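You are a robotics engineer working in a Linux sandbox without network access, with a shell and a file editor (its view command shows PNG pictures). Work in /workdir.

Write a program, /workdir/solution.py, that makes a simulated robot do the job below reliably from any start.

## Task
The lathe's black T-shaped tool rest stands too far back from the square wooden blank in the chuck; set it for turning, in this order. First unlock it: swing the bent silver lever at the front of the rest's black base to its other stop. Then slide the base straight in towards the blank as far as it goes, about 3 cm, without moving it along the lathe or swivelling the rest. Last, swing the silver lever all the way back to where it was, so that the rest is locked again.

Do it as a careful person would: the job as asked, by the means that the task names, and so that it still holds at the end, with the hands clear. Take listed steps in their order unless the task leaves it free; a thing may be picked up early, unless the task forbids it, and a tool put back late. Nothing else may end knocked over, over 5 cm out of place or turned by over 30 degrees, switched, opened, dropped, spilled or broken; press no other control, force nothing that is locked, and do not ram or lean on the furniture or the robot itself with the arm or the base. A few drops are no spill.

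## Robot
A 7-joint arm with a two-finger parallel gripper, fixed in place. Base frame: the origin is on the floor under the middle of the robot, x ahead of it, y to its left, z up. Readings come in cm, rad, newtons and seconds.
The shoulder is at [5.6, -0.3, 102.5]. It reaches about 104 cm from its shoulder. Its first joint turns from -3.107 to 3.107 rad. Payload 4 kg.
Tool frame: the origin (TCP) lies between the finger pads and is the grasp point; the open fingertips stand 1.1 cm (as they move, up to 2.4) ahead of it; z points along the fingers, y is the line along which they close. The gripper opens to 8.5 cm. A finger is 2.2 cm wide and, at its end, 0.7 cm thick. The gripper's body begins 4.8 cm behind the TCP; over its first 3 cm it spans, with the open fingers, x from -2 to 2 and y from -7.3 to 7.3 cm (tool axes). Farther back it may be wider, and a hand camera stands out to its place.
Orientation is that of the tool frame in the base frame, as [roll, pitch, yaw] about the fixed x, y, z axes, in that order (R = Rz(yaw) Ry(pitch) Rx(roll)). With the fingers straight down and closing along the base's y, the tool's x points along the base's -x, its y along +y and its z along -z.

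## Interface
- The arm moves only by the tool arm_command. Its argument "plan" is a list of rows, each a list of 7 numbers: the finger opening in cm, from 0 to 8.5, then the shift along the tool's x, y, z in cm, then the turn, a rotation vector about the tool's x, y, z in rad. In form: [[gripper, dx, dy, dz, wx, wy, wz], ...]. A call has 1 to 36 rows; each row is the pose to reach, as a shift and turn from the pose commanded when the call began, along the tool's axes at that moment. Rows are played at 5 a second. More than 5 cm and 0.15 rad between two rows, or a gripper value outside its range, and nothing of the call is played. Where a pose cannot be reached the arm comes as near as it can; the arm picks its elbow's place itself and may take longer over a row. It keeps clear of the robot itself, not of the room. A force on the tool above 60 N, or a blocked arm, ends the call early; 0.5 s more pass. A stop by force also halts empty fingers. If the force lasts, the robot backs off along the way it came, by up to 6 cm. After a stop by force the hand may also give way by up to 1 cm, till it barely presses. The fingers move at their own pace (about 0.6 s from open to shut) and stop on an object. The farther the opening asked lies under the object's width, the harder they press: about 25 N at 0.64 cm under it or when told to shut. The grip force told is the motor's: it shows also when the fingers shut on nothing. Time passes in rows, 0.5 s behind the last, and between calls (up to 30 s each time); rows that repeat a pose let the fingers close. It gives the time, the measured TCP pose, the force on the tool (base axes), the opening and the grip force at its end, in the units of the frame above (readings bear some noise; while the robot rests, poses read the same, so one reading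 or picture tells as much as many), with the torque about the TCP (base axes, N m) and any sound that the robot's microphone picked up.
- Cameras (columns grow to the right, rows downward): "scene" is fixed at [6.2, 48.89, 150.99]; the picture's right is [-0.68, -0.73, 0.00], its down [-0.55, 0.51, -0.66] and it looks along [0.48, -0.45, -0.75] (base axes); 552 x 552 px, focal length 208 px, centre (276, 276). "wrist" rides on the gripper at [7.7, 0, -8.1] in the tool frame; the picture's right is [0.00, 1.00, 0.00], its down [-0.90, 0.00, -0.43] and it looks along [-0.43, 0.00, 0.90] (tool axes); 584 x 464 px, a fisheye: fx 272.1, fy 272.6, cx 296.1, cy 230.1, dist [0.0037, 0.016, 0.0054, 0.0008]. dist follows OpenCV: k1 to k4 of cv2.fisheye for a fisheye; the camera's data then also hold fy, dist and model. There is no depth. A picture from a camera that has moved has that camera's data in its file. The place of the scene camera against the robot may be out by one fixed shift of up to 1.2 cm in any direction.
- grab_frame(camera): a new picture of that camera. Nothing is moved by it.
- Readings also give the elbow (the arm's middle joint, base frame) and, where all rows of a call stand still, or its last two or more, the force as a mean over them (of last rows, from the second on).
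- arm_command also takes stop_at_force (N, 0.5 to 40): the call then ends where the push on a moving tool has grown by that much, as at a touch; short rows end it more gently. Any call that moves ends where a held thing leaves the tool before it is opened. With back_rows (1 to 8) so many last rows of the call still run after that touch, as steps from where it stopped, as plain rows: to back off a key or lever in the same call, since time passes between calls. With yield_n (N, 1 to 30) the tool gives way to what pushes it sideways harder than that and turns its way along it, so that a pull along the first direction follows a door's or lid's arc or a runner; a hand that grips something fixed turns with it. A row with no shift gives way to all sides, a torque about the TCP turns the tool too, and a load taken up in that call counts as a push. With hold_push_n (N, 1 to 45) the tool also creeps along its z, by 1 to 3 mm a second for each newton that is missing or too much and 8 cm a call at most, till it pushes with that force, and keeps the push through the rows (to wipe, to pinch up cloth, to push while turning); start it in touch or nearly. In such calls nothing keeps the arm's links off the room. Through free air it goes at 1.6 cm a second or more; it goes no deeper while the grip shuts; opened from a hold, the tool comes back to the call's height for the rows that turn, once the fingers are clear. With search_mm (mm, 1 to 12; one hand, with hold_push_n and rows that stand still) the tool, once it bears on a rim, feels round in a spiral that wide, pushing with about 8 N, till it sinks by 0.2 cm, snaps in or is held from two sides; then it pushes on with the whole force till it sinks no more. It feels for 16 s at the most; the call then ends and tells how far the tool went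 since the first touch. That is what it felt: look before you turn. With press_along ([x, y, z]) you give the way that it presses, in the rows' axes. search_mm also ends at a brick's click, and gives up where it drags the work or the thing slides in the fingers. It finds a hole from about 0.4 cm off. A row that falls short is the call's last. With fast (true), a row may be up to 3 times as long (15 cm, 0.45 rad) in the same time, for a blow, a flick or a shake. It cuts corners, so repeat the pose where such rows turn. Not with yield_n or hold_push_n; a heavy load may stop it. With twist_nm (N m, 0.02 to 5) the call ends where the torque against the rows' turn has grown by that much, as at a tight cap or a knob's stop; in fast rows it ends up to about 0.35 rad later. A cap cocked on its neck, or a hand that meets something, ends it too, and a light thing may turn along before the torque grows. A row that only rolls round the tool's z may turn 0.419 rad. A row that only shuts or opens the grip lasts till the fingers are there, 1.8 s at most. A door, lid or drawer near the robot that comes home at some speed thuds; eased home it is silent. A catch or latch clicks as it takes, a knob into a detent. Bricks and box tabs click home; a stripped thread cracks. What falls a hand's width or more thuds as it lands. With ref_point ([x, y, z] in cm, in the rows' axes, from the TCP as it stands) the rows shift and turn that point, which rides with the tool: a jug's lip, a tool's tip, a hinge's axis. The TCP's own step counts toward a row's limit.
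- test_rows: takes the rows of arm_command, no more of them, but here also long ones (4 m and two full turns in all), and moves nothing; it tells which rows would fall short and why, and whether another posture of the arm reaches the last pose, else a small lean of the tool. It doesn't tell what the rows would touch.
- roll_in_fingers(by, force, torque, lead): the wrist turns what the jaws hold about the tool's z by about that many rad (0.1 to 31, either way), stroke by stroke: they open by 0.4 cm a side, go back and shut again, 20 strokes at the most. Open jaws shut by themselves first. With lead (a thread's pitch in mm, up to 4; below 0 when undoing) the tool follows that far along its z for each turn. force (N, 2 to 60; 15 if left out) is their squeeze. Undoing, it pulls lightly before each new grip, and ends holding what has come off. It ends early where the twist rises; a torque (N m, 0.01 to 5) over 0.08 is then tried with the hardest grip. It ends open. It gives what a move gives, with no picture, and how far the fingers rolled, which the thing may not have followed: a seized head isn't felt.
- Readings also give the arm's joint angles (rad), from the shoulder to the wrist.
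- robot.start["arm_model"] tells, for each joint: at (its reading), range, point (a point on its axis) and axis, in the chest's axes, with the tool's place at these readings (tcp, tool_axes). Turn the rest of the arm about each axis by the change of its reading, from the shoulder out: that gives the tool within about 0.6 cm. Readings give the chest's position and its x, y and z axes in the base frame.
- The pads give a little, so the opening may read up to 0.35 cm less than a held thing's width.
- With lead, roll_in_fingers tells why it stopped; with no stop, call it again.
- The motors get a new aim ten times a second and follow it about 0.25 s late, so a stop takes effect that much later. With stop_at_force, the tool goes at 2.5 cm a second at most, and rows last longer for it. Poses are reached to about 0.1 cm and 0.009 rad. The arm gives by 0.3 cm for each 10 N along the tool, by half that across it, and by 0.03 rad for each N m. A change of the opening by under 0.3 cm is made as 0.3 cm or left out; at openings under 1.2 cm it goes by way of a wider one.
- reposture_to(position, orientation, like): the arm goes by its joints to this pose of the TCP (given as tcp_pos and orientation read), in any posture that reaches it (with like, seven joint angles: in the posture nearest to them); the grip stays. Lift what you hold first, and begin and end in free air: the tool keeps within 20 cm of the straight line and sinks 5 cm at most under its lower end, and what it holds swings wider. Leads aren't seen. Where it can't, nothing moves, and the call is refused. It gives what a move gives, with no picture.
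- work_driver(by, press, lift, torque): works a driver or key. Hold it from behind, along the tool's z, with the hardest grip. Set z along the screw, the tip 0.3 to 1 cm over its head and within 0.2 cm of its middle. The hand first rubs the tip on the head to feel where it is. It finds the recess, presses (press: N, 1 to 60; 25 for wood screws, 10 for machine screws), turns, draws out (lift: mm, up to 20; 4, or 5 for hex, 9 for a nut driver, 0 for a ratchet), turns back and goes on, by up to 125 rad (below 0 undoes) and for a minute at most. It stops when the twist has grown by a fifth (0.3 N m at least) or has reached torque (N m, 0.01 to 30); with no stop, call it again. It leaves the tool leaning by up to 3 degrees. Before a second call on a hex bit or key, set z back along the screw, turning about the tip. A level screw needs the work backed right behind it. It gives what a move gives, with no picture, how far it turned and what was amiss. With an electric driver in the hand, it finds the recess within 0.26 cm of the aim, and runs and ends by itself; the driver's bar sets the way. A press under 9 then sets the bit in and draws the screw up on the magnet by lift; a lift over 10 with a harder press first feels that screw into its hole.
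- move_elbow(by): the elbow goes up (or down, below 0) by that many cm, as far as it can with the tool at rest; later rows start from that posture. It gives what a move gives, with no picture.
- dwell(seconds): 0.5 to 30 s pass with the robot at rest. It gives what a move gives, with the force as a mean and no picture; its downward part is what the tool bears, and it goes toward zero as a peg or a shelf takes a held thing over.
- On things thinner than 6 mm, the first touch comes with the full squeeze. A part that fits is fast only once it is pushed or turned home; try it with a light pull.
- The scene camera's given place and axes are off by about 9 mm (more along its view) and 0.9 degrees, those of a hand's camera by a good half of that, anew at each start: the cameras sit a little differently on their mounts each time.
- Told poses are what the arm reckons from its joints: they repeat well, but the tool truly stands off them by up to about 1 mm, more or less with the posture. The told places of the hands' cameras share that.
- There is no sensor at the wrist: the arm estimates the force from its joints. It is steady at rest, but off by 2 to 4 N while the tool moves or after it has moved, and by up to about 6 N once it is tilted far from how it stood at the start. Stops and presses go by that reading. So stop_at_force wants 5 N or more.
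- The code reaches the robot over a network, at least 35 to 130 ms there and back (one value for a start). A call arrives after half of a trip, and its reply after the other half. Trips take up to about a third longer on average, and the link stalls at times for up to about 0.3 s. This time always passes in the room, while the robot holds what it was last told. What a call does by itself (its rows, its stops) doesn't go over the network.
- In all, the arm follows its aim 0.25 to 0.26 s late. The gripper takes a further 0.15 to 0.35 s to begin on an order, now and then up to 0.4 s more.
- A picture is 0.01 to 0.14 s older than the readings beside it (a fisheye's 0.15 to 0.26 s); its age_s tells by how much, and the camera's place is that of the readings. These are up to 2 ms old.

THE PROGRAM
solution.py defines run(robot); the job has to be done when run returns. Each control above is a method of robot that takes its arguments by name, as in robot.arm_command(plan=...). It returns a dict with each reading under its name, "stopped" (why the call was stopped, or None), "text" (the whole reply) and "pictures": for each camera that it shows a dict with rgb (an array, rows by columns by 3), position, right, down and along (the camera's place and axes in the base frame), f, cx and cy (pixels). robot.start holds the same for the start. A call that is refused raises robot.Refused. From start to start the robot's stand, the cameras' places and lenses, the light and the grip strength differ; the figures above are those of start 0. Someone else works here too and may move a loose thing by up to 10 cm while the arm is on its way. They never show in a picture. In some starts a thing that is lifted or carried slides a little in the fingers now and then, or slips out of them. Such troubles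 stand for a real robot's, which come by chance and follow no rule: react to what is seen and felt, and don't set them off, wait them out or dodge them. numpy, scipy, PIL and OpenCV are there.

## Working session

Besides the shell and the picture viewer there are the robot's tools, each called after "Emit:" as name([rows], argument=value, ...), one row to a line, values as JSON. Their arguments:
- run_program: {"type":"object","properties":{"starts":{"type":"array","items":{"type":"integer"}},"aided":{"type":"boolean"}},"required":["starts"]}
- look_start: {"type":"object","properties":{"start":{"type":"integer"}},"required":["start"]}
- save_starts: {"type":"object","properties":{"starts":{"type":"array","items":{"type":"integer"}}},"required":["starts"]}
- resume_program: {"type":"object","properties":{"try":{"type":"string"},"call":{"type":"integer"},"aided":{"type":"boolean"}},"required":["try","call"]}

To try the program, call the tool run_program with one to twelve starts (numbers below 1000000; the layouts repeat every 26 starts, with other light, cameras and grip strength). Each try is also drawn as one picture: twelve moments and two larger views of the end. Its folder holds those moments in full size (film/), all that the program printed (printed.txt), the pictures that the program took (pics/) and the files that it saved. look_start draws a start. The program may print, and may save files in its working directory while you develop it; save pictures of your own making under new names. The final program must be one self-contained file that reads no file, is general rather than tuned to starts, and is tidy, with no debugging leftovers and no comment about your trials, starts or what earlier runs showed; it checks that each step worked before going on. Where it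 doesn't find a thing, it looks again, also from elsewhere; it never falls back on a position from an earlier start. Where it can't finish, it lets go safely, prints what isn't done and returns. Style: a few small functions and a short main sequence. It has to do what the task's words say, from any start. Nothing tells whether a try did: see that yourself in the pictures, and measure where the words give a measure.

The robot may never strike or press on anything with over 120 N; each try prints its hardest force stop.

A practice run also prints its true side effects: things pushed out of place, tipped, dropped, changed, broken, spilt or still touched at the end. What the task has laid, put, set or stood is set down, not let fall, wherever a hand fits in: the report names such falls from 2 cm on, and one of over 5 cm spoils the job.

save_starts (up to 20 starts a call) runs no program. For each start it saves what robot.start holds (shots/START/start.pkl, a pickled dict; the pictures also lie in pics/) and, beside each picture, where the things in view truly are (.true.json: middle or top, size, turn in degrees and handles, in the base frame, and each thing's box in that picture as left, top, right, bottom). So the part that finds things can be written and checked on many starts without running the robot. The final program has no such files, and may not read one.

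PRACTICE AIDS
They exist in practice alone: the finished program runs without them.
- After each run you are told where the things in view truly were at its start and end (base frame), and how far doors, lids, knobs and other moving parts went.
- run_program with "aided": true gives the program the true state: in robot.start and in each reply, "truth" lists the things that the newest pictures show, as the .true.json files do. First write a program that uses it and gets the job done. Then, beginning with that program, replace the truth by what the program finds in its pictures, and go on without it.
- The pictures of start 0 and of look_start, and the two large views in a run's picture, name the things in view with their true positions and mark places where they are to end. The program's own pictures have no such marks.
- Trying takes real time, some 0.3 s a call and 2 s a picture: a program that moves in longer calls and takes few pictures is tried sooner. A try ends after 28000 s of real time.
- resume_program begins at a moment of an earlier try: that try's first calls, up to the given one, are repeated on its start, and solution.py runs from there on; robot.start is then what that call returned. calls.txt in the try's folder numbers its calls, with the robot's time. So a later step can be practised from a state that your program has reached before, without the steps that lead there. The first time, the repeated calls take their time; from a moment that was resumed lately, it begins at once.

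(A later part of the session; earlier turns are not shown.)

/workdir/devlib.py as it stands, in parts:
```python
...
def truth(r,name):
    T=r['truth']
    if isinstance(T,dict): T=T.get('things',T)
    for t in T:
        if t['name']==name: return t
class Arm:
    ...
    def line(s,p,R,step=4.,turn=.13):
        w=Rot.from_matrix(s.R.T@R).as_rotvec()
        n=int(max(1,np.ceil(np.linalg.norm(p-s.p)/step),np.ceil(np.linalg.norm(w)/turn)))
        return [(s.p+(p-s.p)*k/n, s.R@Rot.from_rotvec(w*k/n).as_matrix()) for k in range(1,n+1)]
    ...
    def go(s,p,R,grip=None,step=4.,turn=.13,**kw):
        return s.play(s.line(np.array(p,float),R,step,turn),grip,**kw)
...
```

View /workdir/v.png

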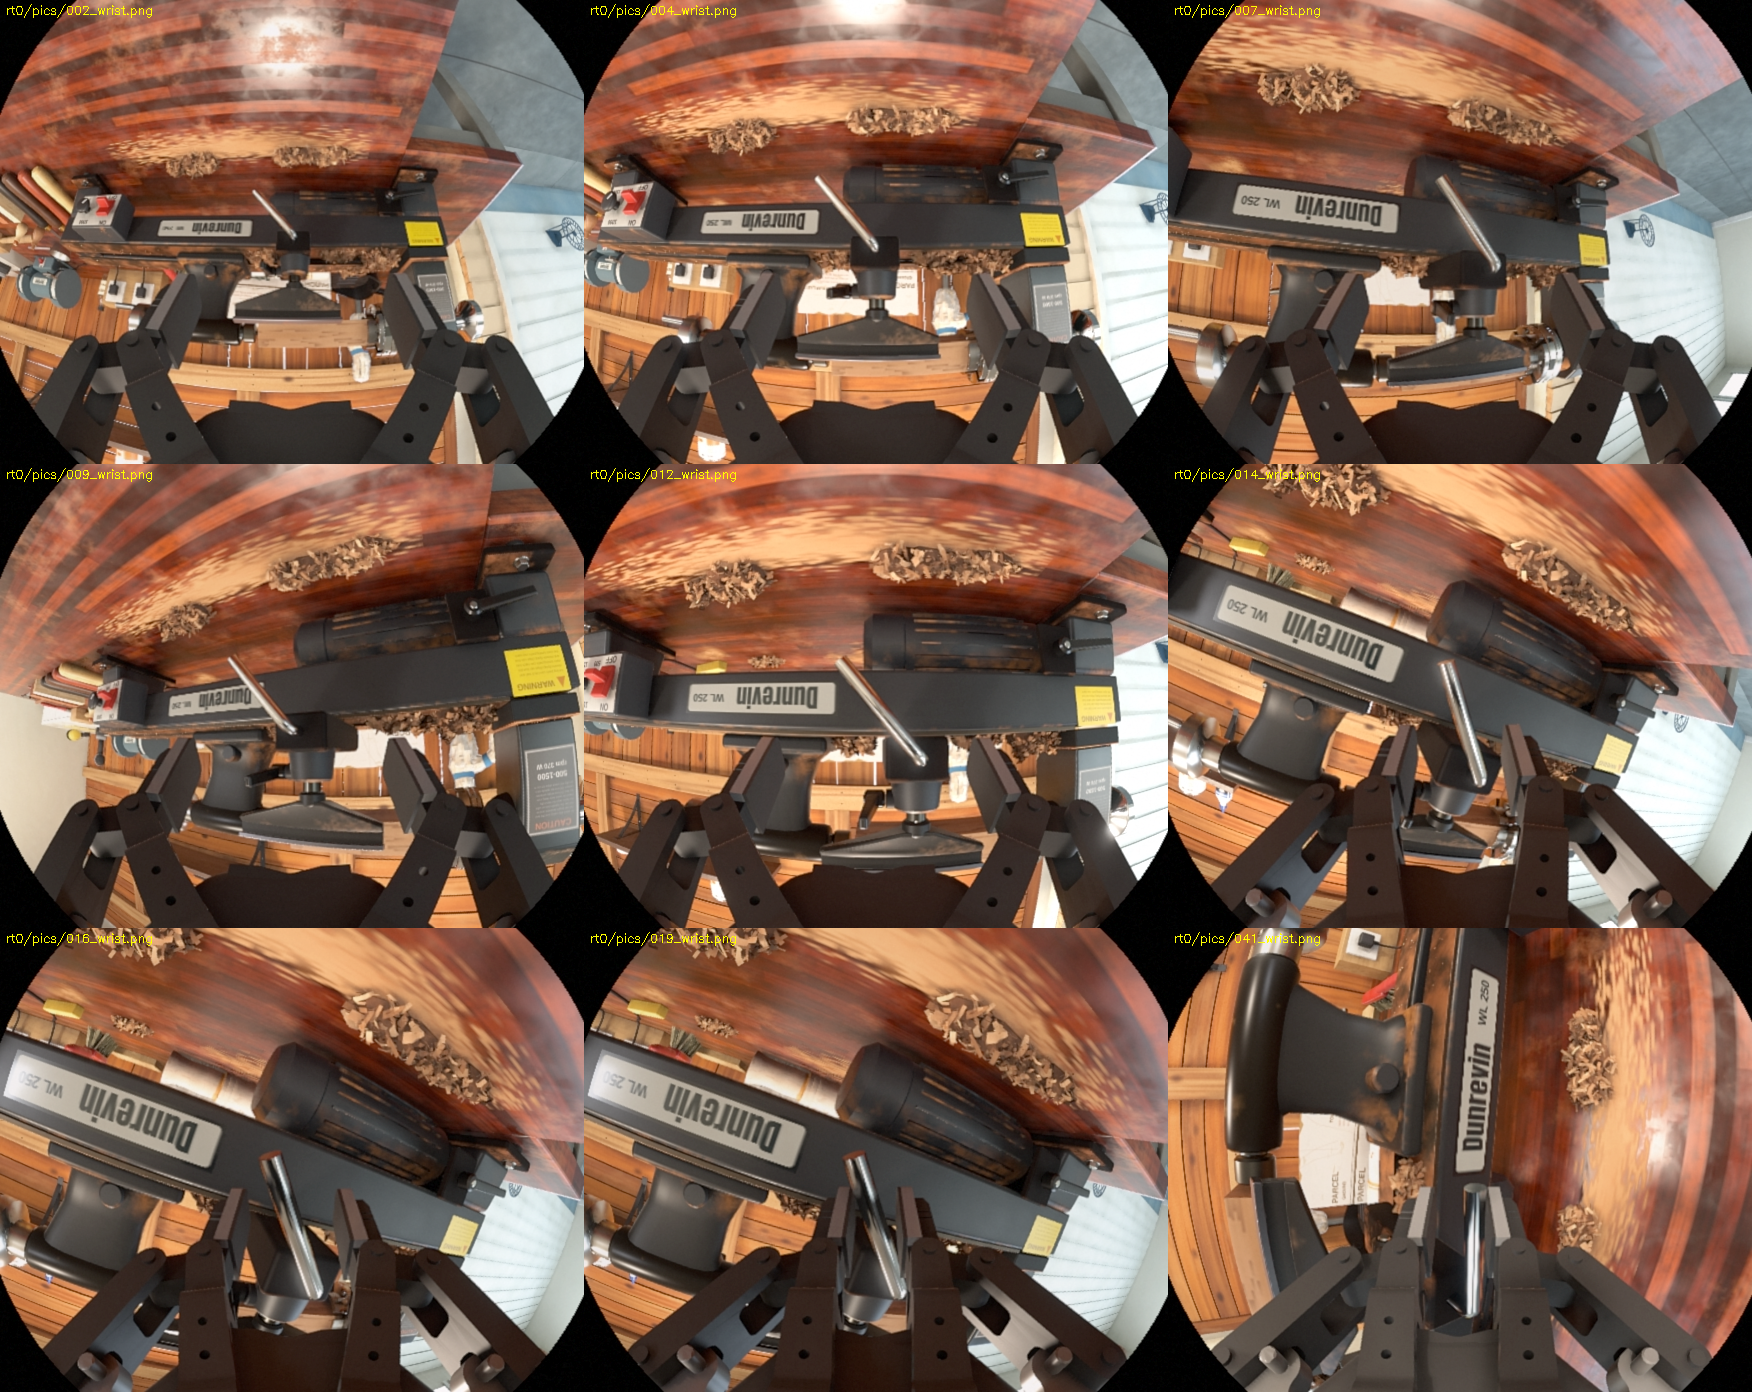

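```bash
cd /workdir; cat > geo.py <<'E'
import numpy as np, cv2, json
from scipy.spatial.transform import Rotation as Rot
def load(f):
    c=json.load(open(f[:-4]+'.json')); c={k:(np.array(v) if isinstance(v,list) else v) for k,v in c.items()}
    c['rgb']=cv2.imread(f)[...,::-1].copy(); return c
def axes(c): return np.column_stack([c['right'],c['down'],c['along']])
def proj(c,X,off=np.zeros(6)):
    q=((np.asarray(X,float)-c['position'])@axes(c)-off[:3])@Rot.from_rotvec(off[3:]).as_matrix()
    rho=np.hypot(q[...,0],q[...,1])+1e-9; th=np.arctan2(rho,q[...,2]); k=c['dist']
    d=th*(1+k[0]*th**2+k[1]*th**4+k[2]*th**6+k[3]*th**8)/rho
    return np.stack([c['cx']+c['f']*d*q[...,0],c['cy']+c['fy']*d*q[...,1]],-1)
E
cat > crop.py <<'E'
from geo import *
import sys
P=np.array([58.5,-9.1,102.5])
L=[]
for n in('004','007','009','012'):
    c=load(f'runs/005_start0/pics/{n}_wrist.png')
    x,y=proj(c,P+[0,-1.5,0]).astype(int); x0,y0=x-80,y-100; S=5
    im=c['rgb'][y0:y0+180,x0:x0+160]
    im=(255*(im/255.)**.6).astype(np.uint8)
    im=cv2.resize(im,None,fx=S,fy=S,interpolation=cv2.INTER_CUBIC)
    for gx in range((x0//20+1)*20,x0+160,20):
        X=int((gx-x0+.5)*S); cv2.line(im,(X,0),(X,10),(0,255,0)); cv2.putText(im,str(gx),(X-12,24),0,.45,(0,255,0))
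        for gy in range((y0//20+1)*20,y0+180,20):
            Y=int((gy-y0+.5)*S); cv2.circle(im,(X,Y),1,(0,255,0),-1); cv2.putText(im,str(gy),(0,Y+4),0,.45,(0,255,0))
    print(n,x0,y0); L.append(im)
cv2.imwrite('v.png',np.vstack([np.hstack(L[:2]),np.hstack(L[2:])])[...,::-1])
E
python3 crop.py
```

```text
004 197 150
007 230 169
009 200 170
012 238 198
```

View /workdir/v.png

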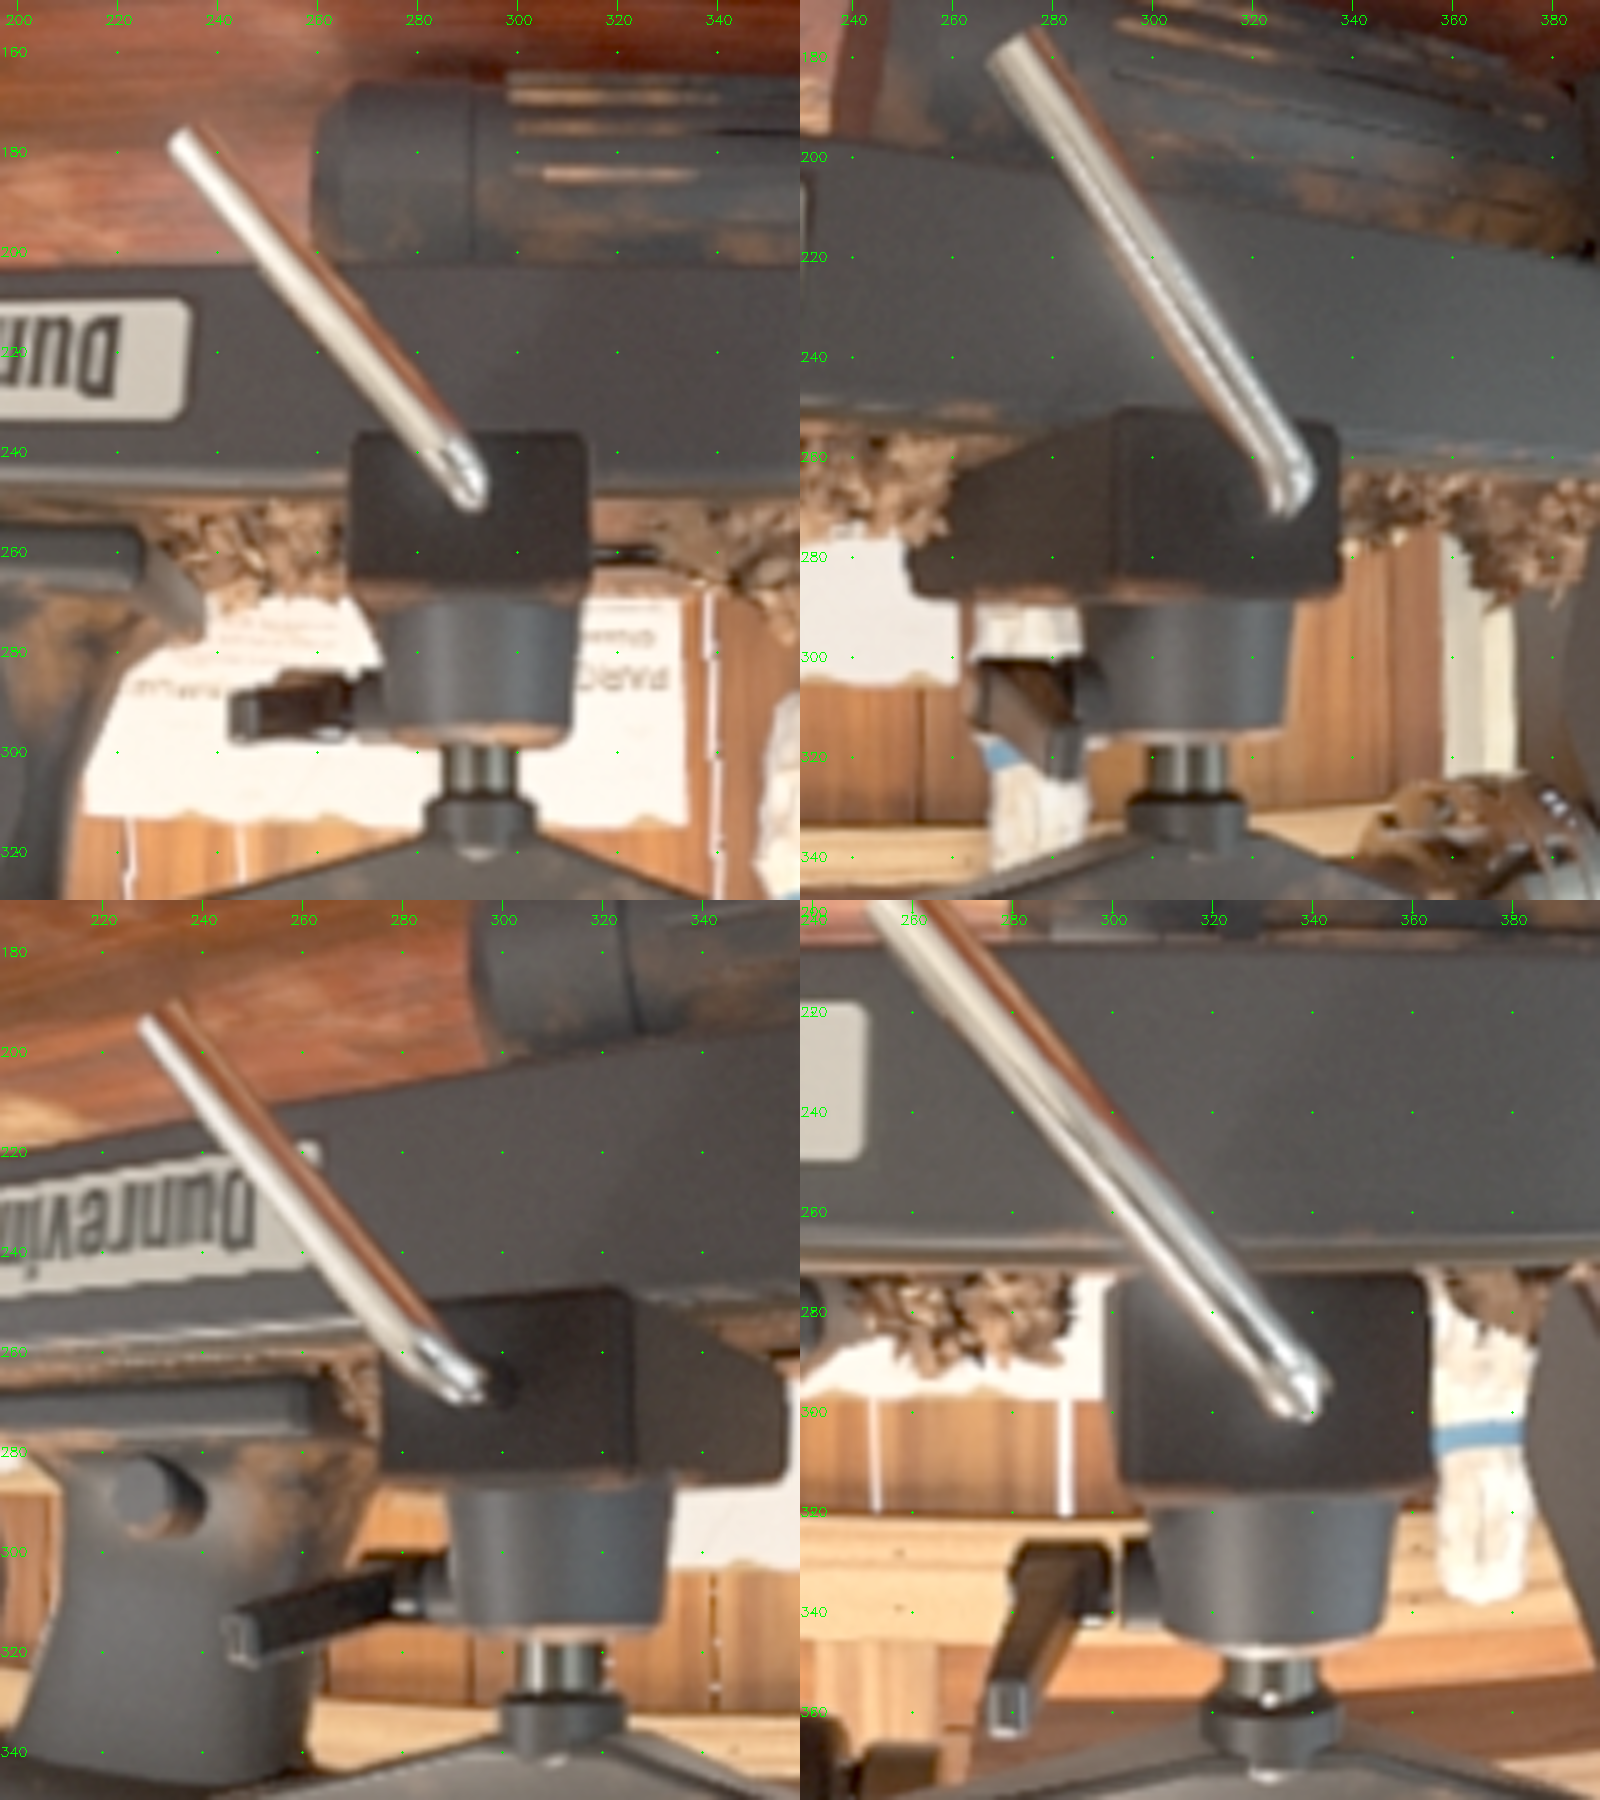

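```bash
cd /workdir; cat > kin.py <<'E'
import pickle,numpy as np
from scipy.spatial.transform import Rotation as Rot
from scipy.optimize import least_squares
d=pickle.load(open('shots/0/start.pkl','rb')); M=d['arm_model']; C=np.array(d['chest position'])
at=np.array(M['at']); pts=np.array(M['point'])+C; ax=np.array(M['axis']); ax/=np.linalg.norm(ax,axis=1)[:,None]; rng=np.array(M['range'])
T0=np.array(M['tcp'])+C; R0=np.array(M['tool_axes']).T
def rod(a,t):
    K=np.array([[0,-a[2],a[1]],[a[2],0,-a[0]],[-a[1],a[0],0]]); return np.eye(3)+np.sin(t)*K+(1-np.cos(t))*K@K
def fk(q):
    R=np.eye(3); t=np.zeros(3); J=[];A=[]
    for i in range(7):
        J.append(R@pts[i]+t); A.append(R@ax[i])
        Q=rod(ax[i],q[i]-at[i]); t=t+R@(pts[i]-Q@pts[i]); R=R@Q
    return R@T0+t,R@R0,np.array(J),np.array(A)
def ik(p,R,q0,it=60):
    q=np.array(q0,float)
    for _ in range(it):
        pp,RR,J,A=fk(q)
        e=np.r_[(p-pp)/30,Rot.from_matrix(R@RR.T).as_rotvec()]
        if np.linalg.norm(e)<1e-4: break
        Jm=np.vstack([np.cross(A,pp-J).T/30,A.T])
        dq=Jm.T@np.linalg.solve(Jm@Jm.T+1e-4*np.eye(6),e); dq*=min(1,.3/np.abs(dq).max()); q+=dq
    return q,np.linalg.norm(e),J
UP=np.array([0,0,1.])
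def frame(z,xh):
    z=np.array(z,float); z/=np.linalg.norm(z); x=np.array(xh,float); x-=z*(x@z); x/=np.linalg.norm(x)
    return np.column_stack([x,np.cross(z,x),z])
ST={'A':([58.5,-9.1,102.5],0),'B':([63.5,-9.1,102.5],0),'C':([42,-47.8,102.5],-45),'D':([34.9,-54.9,102.5],-45),'E':([20.8,-54.9,102.5],-45)}
if __name__=='__main__':
    for s in range(26):
        print(s,pickle.load(open(f'shots/{s}/start.pkl','rb'))['joint angles'])
    # wrist distance and the range of the wrist bend over the elbow's swivel
    for al,psi in[(25,40),(25,60),(25,90),(30,20),(30,40),(20,20),(20,0),(15,40),(35,40)]:
        print('alpha',al,'psi',psi)
        for n,(P,yaw) in ST.items():
            P=np.array(P); u=Rot.from_euler('z',yaw,degrees=True).apply([1,0,0]); v=np.cross(UP,u); out=[]
            for phi,back,ins in[(0,5,0),(0,0,0),(60,0,0),(60,0,3),(0,5,3)]:
                A=np.radians(phi+39.5); r=-np.sin(A)*v-np.cos(A)*UP
                w=-np.cos(np.radians(psi+phi))*v+np.sin(np.radians(psi+phi))*UP
                z=np.cos(np.radians(al))*u-np.sin(np.radians(al))*w
                p=P+(ins-1.5)*u+6*r-z*(back+.5); W=p-30.95*z-[6,0,102.5]; D=np.linalg.norm(W)
                g=np.degrees(np.arccos((31.4**2+D*D-42**2)/(2*31.4*D))); b=np.degrees(np.arccos(W@z/D))
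                out.append(f'D{D:3.0f} bend {abs(g-b):3.0f}..{g+b:3.0f}')
            print('  ',n,' | '.join(out))
E
python3 kin.py
```

```text
0 [-0.913, 0.063, 0.093, 1.401, -0.009, 1.677, -2.14]
1 [-2.007, -0.454, -1.26, 1.433, -0.447, 1.829, -2.484]
2 [-0.777, 0.082, 0.445, 1.388, -0.035, 1.679, -1.925]
3 [0.22, 0.023, 0.394, 1.281, -0.009, 1.84, -2.971]
4 [-0.113, 0.042, 0.595, 1.297, -0.024, 1.81, -2.44]
5 [-1.018, 0.105, 0.379, 1.363, -0.038, 1.682, -1.749]
6 [0.333, 0.031, -0.206, 1.436, 0.007, 1.676, 2.602]
7 [-1.904, 0.232, 0.258, 1.077, -0.063, 1.838, -1.004]
8 [-0.883, 0.054, 0.002, 1.412, 0.0, 1.677, -2.255]
9 [-1.279, 0.141, 0.38, 1.319, -0.052, 1.689, -1.491]
10 [-0.78, 0.08, 0.442, 1.389, -0.035, 1.681, -1.925]
11 [2.117, -0.407, 1.276, 1.342, 0.41, 1.895, 2.414]
12 [-0.714, 0.068, 0.407, 1.4, -0.028, 1.679, -2.025]
13 [-1.326, 0.152, 0.34, 1.227, -0.051, 1.772, -1.489]
14 [-1.506, 0.178, 0.41, 1.279, -0.072, 1.698, -1.241]
15 [-0.133, 0.019, 0.34, 1.375, -0.007, 1.747, -2.669]
16 [-0.22, 0.044, 0.518, 1.299, -0.021, 1.806, -2.409]
17 [-1.55, 0.182, 0.386, 1.276, -0.07, 1.698, -1.218]
18 [-0.593, 0.068, 0.463, 1.332, -0.031, 1.751, -2.091]
19 [-0.892, 0.056, 0.028, 1.408, -0.002, 1.677, -2.224]
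20 [-1.363, 0.164, 0.356, 1.185, -0.058, 1.805, -1.44]
21 [-0.887, 0.059, 0.098, 1.403, -0.009, 1.677, -2.159]
22 [-0.012, 0.056, 0.672, 1.218, -0.037, 1.878, -2.466]
23 [-1.944, 0.223, 0.278, 1.215, -0.061, 1.71, -0.934]
24 [-1.307, 0.15, 0.417, 1.312, -0.061, 1.691, -1.429]
25 [-0.33, 0.019, 0.183, 1.449, -0.003, 1.676, -2.628]
alpha 25 psi 40
   A D 31 bend   7..162 | D 32 bend  14..151 | D 29 bend  29..146 | D 32 bend  28..138 | D 33 bend   9..155
   B D 34 bend   9..150 | D 36 bend  14..140 | D 33 bend  27..134 | D 36 bend  26..128 | D 36 bend   9..144
   C D 35 bend  11..146 | D 37 bend  15..136 | D 35 bend  27..130 | D 37 bend  26..124 | D 37 bend  11..140
   D D 42 bend   9..144 | D 44 bend   5..136 | D 39 bend  17..127 | D 41 bend  16..122 | D 44 bend   8..138
   E D 47 bend  31..154 | D 47 bend  25..148 | D 40 bend   2..141 | D 41 bend   3..135 | D 48 bend  30..149
alpha 25 psi 60
   A D 29 bend  16..161 | D 31 bend  22..149 | D 27 bend  42..141 | D 30 bend  40..134 | D 31 bend  17..153
   B D 32 bend  17..148 | D 34 bend  21..137 | D 31 bend  39..129 | D 34 bend  37..123 | D 34 bend  17..142
   C D 33 bend  19..144 | D 35 bend  22..133 | D 33 bend  38..126 | D 35 bend  35..120 | D 35 bend  18..138
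   D D 40 bend   0..142 | D 42 bend   4..133 | D 36 bend  31..121 | D 39 bend  30..116 | D 42 bend   0..136
   E D 43 bend  22..154 | D 44 bend  16..147 | D 36 bend  18..135 | D 38 bend  19..130 | D 45 bend  20..149
alpha 25 psi 90
   A D 25 bend  35..158 | D 27 bend  39..143 | D 24 bend  64..131 | D 27 bend  60..124 | D 27 bend  34..149
   B D 28 bend  34..144 | D 32 bend  36..131 | D 29 bend  57..120 | D 32 bend  53..114 | D 31 bend  33..137
   C D 30 bend  34..140 | D 33 bend  36..128 | D 30 bend  54..117 | D 33 bend  50..112 | D 32 bend  33..133
   D D 35 bend  19..138 | D 38 bend  21..127 | D 33 bend  56..107 | D 36 bend  53..102 | D 37 bend  19..131
   E D 37 bend   1..151 | D 38 bend   4..142 | D 31 bend  47..123 | D 33 bend  47..117 | D 38 bend   1..146
alpha 30 psi 20
   A D 36 bend   9..163 | D 36 bend   2..154 | D 34 bend   9..151 | D 36 bend   9..145 | D 38 bend   8..157
   B D 39 bend   7..153 | D 40 bend   2..144 | D 38 bend   8..140 | D 40 bend   8..134 | D 41 bend   7..147
   C D 39 bend   5..149 | D 41 bend   1..140 | D 39 bend   9..137 | D 41 bend   8..131 | D 41 bend   5..143
   D D 47 bend  25..146 | D 48 bend  20..139 | D 44 bend   3..134 | D 46 bend   4..129 | D 49 bend  24..141
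   E D 52 bend  46..154 | D 51 bend  40..150 | D 45 bend  19..145 | D 47 bend  18..140 | D 53 bend  45..150
alpha 30 psi 40
   A D 34 bend   3..163 | D 35 bend   4..153 | D 31 bend  19..148 | D 34 bend  19..142 | D 36 bend   2..156
   B D 37 bend   1..152 | D 38 bend   4..142 | D 35 bend  18..137 | D 38 bend  17..131 | D 39 bend   1..146
   C D 38 bend   0..148 | D 39 bend   5..139 | D 37 bend  18..134 | D 39 bend  16..128 | D 40 bend   0..142
   D D 45 bend  18..145 | D 46 bend  13..138 | D 41 bend   9..130 | D 43 bend   8..125 | D 47 bend  18..140
   E D 49 bend  39..154 | D 49 bend  33..149 | D 41 bend   3..142 | D 43 bend   2..136 | D 50 bend  38..150
alpha 20 psi 20
   A D 30 bend  12..161 | D 31 bend  18..150 | D 30 bend  28..146 | D 32 bend  28..139 | D 32 bend  13..154
   B D 33 bend  14..149 | D 35 bend  18..138 | D 33 bend  27..134 | D 36 bend  26..128 | D 35 bend  15..142
   C D 34 bend  16..145 | D 36 bend  20..134 | D 34 bend  28..130 | D 37 bend  27..124 | D 36 bend  16..138
   D D 41 bend   5..143 | D 43 bend   1..135 | D 40 bend  12..129 | D 42 bend  12..123 | D 43 bend   4..138
   E D 46 bend  29..154 | D 46 bend  23..148 | D 42 bend   7..143 | D 43 bend   5..137 | D 47 bend  27..149
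alpha 20 psi 0
   A D 31 bend   8..162 | D 32 bend  14..151 | D 31 bend  20..148 | D 33 bend  20..141 | D 32 bend  10..154
   B D 34 bend  11..150 | D 36 bend  15..139 | D 35 bend  20..137 | D 37 bend  19..130 | D 36 bend  11..143
   C D 34 bend  13..146 | D 37 bend  16..135 | D 36 bend  21..133 | D 38 bend  20..127 | D 36 bend  13..139
   D D 42 bend   8..144 | D 44 bend   4..135 | D 42 bend   4..132 | D 44 bend   3..126 | D 44 bend   7..138
   E D 47 bend  32..154 | D 47 bend  26..148 | D 45 bend  17..145 | D 46 bend  15..140 | D 48 bend  30..150
alpha 15 psi 40
   A D 26 bend  30..159 | D 28 bend  34..145 | D 26 bend  47..139 | D 29 bend  46..131 | D 28 bend  31..150
   B D 29 bend  31..145 | D 32 bend  34..132 | D 30 bend  45..126 | D 33 bend  43..119 | D 31 bend  31..137
   C D 30 bend  33..140 | D 33 bend  35..128 | D 32 bend  45..122 | D 34 bend  43..116 | D 32 bend  33..133
   D D 37 bend  10..140 | D 39 bend  13..130 | D 37 bend  29..122 | D 39 bend  28..116 | D 39 bend  11..134
   E D 41 bend  15..153 | D 42 bend  10..145 | D 38 bend   8..139 | D 40 bend  10..133 | D 42 bend  13..148
alpha 35 psi 40
   A D 37 bend  12..163 | D 37 bend   6..155 | D 34 bend  10..151 | D 36 bend   9..144 | D 39 bend  12..157
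   B D 40 bend  11..153 | D 41 bend   6..145 | D 38 bend   9..140 | D 40 bend   7..134 | D 42 bend  11..147
   C D 41 bend  10..150 | D 42 bend   5..141 | D 39 bend   8..137 | D 41 bend   7..131 | D 43 bend  10..144
   D D 48 bend  27..146 | D 49 bend  22..139 | D 43 bend   2..133 | D 45 bend   0..127 | D 50 bend  27..141
   E D 52 bend  47..154 | D 51 bend  41..150 | D 43 bend   8..143 | D 44 bend   8..138 | D 53 bend  46..150
```

```bash
cd /workdir; cat > kin2.py <<'E'
from kin import *
def follow(q,poses,step=1.,turn=.04):
    out=[]
    for p,R in poses:
        p0,R0_,_,_=fk(q); w=Rot.from_matrix(R0_.T@R).as_rotvec()
        n=int(max(1,np.ceil(np.linalg.norm(p-p0)/step),np.ceil(np.linalg.norm(w)/turn))); seg=[]
        for k in range(1,n+1):
            q,e,J=ik(p0+(p-p0)*k/n,R0_@Rot.from_rotvec(w*k/n).as_matrix(),q,12); seg.append((q,e,J))
        out.append(seg)
    return out
if __name__=='__main__':
    P=np.array([63.5,-9.1,102.5]);u=np.array([1.,0,0]);v=np.cross(UP,u)
    def tool(pitch,yaw=0,top=1):
        d=Rot.from_rotvec(UP*np.radians(yaw)).apply(u)
        z=d*np.cos(np.radians(pitch))-UP*np.sin(np.radians(pitch))
        return frame(z,top*(UP+d*.2))
    E=lambda p,o:(np.array(p),Rot.from_euler('xyz',o).as_matrix())
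    for s in follow(np.array([-1.087,1.257,-2.695,2.231,1.539,1.92,-1.18]),[E([48.74,-9.2,106.97],[3.142,-1.171,.002]),E([49.2,-13.21,107.79],[-2.965,-1.016,.283]),E([49.19,-3.27,107.83],[2.96,-1.02,-.271]),E([50.48,-9.26,113.66],[-3.14,-.562,.004])]):
        print(np.round(s[-1][0],2),np.round(s[-1][2][3]))
    P=np.array([58.5,-9.1,102.5])
    for s in follow(at,[(P+np.array(o),tool(a,b,-1)) for a,b,o in[(55,0,(-20,0,14)),(45,0,(-12,0,6)),(40,25,(-9,-7,3)),(40,-25,(-9,4,3)),(35,0,(-7,-3,0))]]):
        print(np.round(s[-1][0],2),np.round(s[-1][2][3]))
E
python3 kin2.py
```

```text
[-1.05  1.51 -2.55  2.54  1.92  1.87 -1.22] [ 25. -37. 106.]
[-1.17  1.74 -2.75  2.05  1.5   1.72 -0.41] [ 21. -39.  96.]
[-0.62  0.98 -2.04  2.31  1.69  2.1  -1.97] [ 33. -21. 127.]
[-0.91  1.19 -2.5   1.74  1.46  2.05 -0.94] [ 28. -32. 119.]
[-0.78 -0.34 -0.13  1.92 -0.45  1.09 -2.38] [ -5.  10. 142.]
[-0.64 -0.18 -0.14  2.19 -0.77  0.53 -2.1 ] [ -1.   4. 144.]
[-0.74  0.2   0.16  1.99 -1.09  1.04 -1.17] [ 12.  -6. 144.]
[-1.49 -0.42 -1.25  2.26 -0.71  0.21 -2.85] [  4.  18. 141.]
[-0.56  0.08 -0.01  2.36  1.19 -0.47 -3.95] [  9.  -2. 144.]
```

```bash
cd /workdir; cat > kin3.py <<'E'
from kin2 import *
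import sys
rs=np.random.default_rng(0)
wrap=lambda q:(q+np.pi)%(2*np.pi)-np.pi
def path(P,yaw,al,psi):
    P=np.array(P); u=Rot.from_euler('z',yaw,degrees=True).apply([1,0,0]); v=np.cross(UP,u); out=[]
    for phi,back,ins in[(0,5,0),(0,0,0),(20,0,0),(40,0,0),(60,0,0),(60,0,3),(40,0,3),(20,0,3),(0,0,3),(0,5,3)]:
        A=np.radians(phi+39.5); r=-np.sin(A)*v-np.cos(A)*UP
        w=-np.cos(np.radians(psi+phi))*v+np.sin(np.radians(psi+phi))*UP
        z=np.cos(np.radians(al))*u-np.sin(np.radians(al))*w
        out.append((P+(ins-1.5)*u+6*r-z*(back+.5),frame(z,r)))
    return out
for al,psi in[(25,40),(15,40)]:
  for n in 'ADE':
    ps=path(*ST[n],al,psi); res=[]
    for k in range(60):
        q,e,J=ik(*ps[0],rs.uniform(rng[:,0],rng[:,1])*.8)
        q=wrap(q)
        if e>1e-3 or (q<rng[:,0]).any() or (q>rng[:,1]).any(): continue
        S=sum(follow(q,ps[1:],2,.1),[]); Q=np.array([q]+[s[0] for s in S])
        m=np.minimum(Q-rng[:,0],rng[:,1]-Q); m[:,3]=9
        sing=min(np.abs(Q[:,5]).min(),np.abs(Q[:,1]).min())
        ez=min(s[2][3][2] for s in S)
        if ez>105: res.append((min(m.min(),sing),Q.min(0),Q.max(0),J[3],ez,q))
    res.sort(key=lambda r:-r[0]); print(al,psi,n)
    for r in res[:4]: print('   %.2f'%r[0],np.round(r[5],1),'min',np.round(r[1],1),'max',np.round(r[2],1),np.round(r[3]),round(r[4]))
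E
python3 kin3.py
```

```text
25 40 A
   0.32 [-0.4  0.7  0.7  2.3 -1.8  1.6  0.3] min [-0.4  0.3  0.6  2.2 -2.3  0.9  0.2] max [ 0.3  0.7  1.   2.4 -1.8  1.6  1.1] [ 29. -11. 136.] 134
   0.32 [-0.4  0.6  0.7  2.3 -1.8  1.6  0.3] min [-0.4  0.3  0.6  2.2 -2.3  0.9  0.2] max [ 0.3  0.7  1.   2.4 -1.8  1.6  1.1] [ 29. -11. 136.] 134
   0.30 [-0.5  0.6  0.7  2.3 -1.8  1.6  0.3] min [-0.5  0.3  0.6  2.2 -2.3  0.8  0.2] max [ 0.2  0.7  0.9  2.4 -1.8  1.6  1.1] [ 28. -12. 136.] 135
   0.29 [-1.7  0.9 -1.1  2.3  1.3 -0.4 -2.5] min [-1.7  0.3 -1.2  2.2  0.4 -0.6 -2.5] max [-0.9  1.  -0.6  2.4  1.3 -0.3 -1.4] [  1. -33. 128.] 124
25 40 D
   0.48 [-1.4  0.7  0.5  2.  -1.8  1.5  0.1] min [-1.4  0.5  0.4  1.8 -2.1  0.9 -0. ] max [-0.9  0.8  0.7  2.1 -1.8  1.5  0.9] [ 10. -28. 134.] 132
   0.42 [-1.6  0.7  0.1  1.9 -1.7  1.3  0.1] min [-1.6  0.4  0.1  1.8 -2.1  0.7  0.1] max [-1.2  0.8  0.3  2.1 -1.7  1.3  1. ] [  4. -27. 135.] 133
   0.41 [-1.3  0.8  0.7  2.  -1.8  1.6  0. ] min [-1.3  0.6  0.6  1.8 -2.1  1.  -0.1] max [-0.7  0.8  1.   2.1 -1.8  1.6  0.8] [ 15. -29. 132.] 130
   0.41 [-1.3  0.8  0.7  2.  -1.8  1.6  0. ] min [-1.3  0.6  0.6  1.8 -2.1  1.  -0.1] max [-0.7  0.8  1.   2.1 -1.8  1.6  0.8] [ 15. -29. 132.] 130
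25 40 E
   0.46 [ 0.7 -0.8  2.6  1.8 -1.1  1.1 -0.1] min [ 0.7 -0.9  2.4  1.8 -1.7  0.5 -0.1] max [ 0.8 -0.5  2.6  2.  -1.1  1.1  1.1] [-16. -21. 132.] 129
   0.43 [-1.9  0.7  0.2  1.8 -1.5  1.5  0. ] min [-1.9  0.4  0.1  1.7 -1.8  0.9 -0. ] max [-1.6  0.8  0.3  2.  -1.5  1.5  1. ] [ -4. -27. 133.] 132
   0.42 [-2.   0.7  0.   1.8 -1.4  1.4  0. ] min [-2.   0.4 -0.   1.7 -1.8  0.8 -0. ] max [-1.7  0.8  0.   2.  -1.4  1.4  1. ] [ -7. -25. 134.] 132
   0.32 [-1.7  0.8  0.6  1.8 -1.6  1.7  0. ] min [-1.7  0.5  0.5  1.8 -1.9  1.1 -0. ] max [-1.2  0.8  0.8  2.  -1.6  1.7  0.9] [  3. -30. 131.] 130
15 40 A
   0.56 [-1.7  1.2 -1.3  2.5  0.4 -0.6 -1.5] min [-1.7  0.6 -1.3  2.3  0.2 -0.8 -1.5] max [-1.2  1.3 -1.   2.5  0.4 -0.6 -1. ] [  0. -39. 117.] 116
   0.53 [ 1.4 -1.3  1.8  2.5  0.3 -0.5 -1.3] min [ 1.4 -1.3  1.8  2.4  0.2 -0.8 -1.3] max [ 1.8 -0.7  2.   2.5  0.3 -0.5 -0.8] [ -1. -40. 114.] 113
   0.49 [-1.6  1.  -1.   2.5  0.8 -0.7 -1.9] min [-1.6  0.5 -1.   2.3  0.3 -0.9 -1.9] max [-1.1  1.  -0.7  2.5  0.8 -0.7 -1.2] [  4. -35. 125.] 124
   0.40 [-0.7  0.7  0.3  2.5 -2.   1.6  0.6] min [-0.7  0.4  0.2  2.3 -2.5  1.1  0.5] max [-0.1  0.7  0.5  2.5 -2.   1.6  1.4] [ 27. -17. 135.] 134
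15 40 D
   0.56 [-2.2  0.9 -0.8  2.1 -1.9  0.8  0.6] min [-2.2  0.6 -0.8  1.9 -2.4  0.7  0.6] max [-1.7  1.  -0.4  2.1 -1.9  0.8  1.6] [-14. -26. 129.] 126
   0.55 [-2.1  0.8 -0.6  2.1 -1.9  0.9  0.6] min [-2.1  0.5 -0.7  2.  -2.4  0.7  0.6] max [-1.7  0.9 -0.4  2.1 -1.9  0.9  1.5] [-11. -26. 131.] 128
   0.54 [-1.5  0.7  0.3  2.1 -2.   1.4  0.3] min [-1.5  0.5  0.2  2.  -2.3  1.1  0.3] max [-1.1  0.8  0.5  2.1 -2.   1.4  1.2] [  7. -28. 134.] 132
   0.53 [-2.   0.8 -0.5  2.1 -1.9  1.   0.5] min [-2.   0.5 -0.5  2.  -2.4  0.8  0.5] max [-1.6  0.9 -0.2  2.1 -1.9  1.   1.5] [ -8. -26. 132.] 130
15 40 E
   0.53 [ 0.5 -0.9  2.3  2.  -1.3  0.8  0.2] min [ 0.5 -1.   2.2  1.9 -1.9  0.5  0.2] max [ 0.7 -0.7  2.3  2.1 -1.3  0.8  1.5] [-23. -18. 127.] 124
   0.53 [-1.9  0.8  0.2  2.  -1.7  1.5  0.3] min [-1.9  0.5  0.1  1.9 -2.   1.2  0.2] max [-1.6  0.8  0.3  2.1 -1.7  1.5  1.2] [ -4. -28. 133.] 132
   0.35 [-1.7  0.8  0.5  2.  -1.7  1.7  0.2] min [-1.7  0.6  0.4  1.9 -2.   1.3  0.2] max [-1.4  0.8  0.6  2.1 -1.7  1.7  1.1] [  1. -30. 131.] 131
   0.32 [-2.6  1.  -0.9  2.  -1.3  0.7  0.2] min [-2.6  0.8 -1.1  1.9 -2.   0.3  0.2] max [-2.4  1.1 -0.9  2.1 -1.3  0.7  1.6] [-25. -17. 125.] 121
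```

```bash
cd /workdir; cat > e3.py <<'E'
def aim(yaw,pitch,roll=0):
    return Rot.from_euler('ZYZ',[yaw,90+pitch,roll],degrees=True).as_matrix()
def run(robot):
    a=Arm(robot)
    L=truth(robot.start,'tool rest base lever')
    P=np.array(L['pivot']); u=-np.array(L['axis']); u/=np.linalg.norm(u); v=np.cross(UP,u); Y=np.degrees(np.arctan2(u[1],u[0]))
    print('PIVOT',P.tolist(),Y)
    def look(tag):
        robot.arm_command(plan=[[8.5,0,0,0,0,0,0]])
        r=robot.grab_frame(camera='wrist'); print('LOOK',tag)
    S=np.array([6.,0,0]); d=a.p-S; b0=np.degrees(np.arctan2(d[1],d[0]))
    d=P-S; b1=np.degrees(np.arctan2(d[1],d[0]))
    sg=1 if b1>b0 else -1
    for k in range(3):
        b=b0+sg*k*30
        a.go(S+32*np.array([np.cos(np.radians(b)),np.sin(np.radians(b)),0])+UP*119,aim(b,50)); look(f'survey {b-b1:.0f}')
        if sg*(b-b1)>-15: break
    for yaw,pitch,roll,off in[(0,52,0,(-15,-3,9)),(25,38,0,(-10,-8,4)),(15,25,-45,(-9,-7,0)),(8,30,-90,(-8,-6,4))]:
        a.go(P+u*off[0]+v*off[1]+UP*off[2],aim(Y+yaw,pitch,roll)); look('near')
E
cat devlib.py e3.py > solution.py; python3 -c "
from scipy.spatial.transform import Rotation as Rot
print(Rot.from_euler('ZYZ',[0,180,0],degrees=True).as_matrix().round(2)); print(Rot.from_euler('ZYZ',[0,90,-45],degrees=True).as_matrix().round(2))"
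```

```text
[[-1.  0.  0.]
 [ 0.  1.  0.]
 [-0.  0. -1.]]
[[ 0.    0.    1.  ]
 [-0.71  0.71  0.  ]
 [-0.71 -0.71  0.  ]]
```

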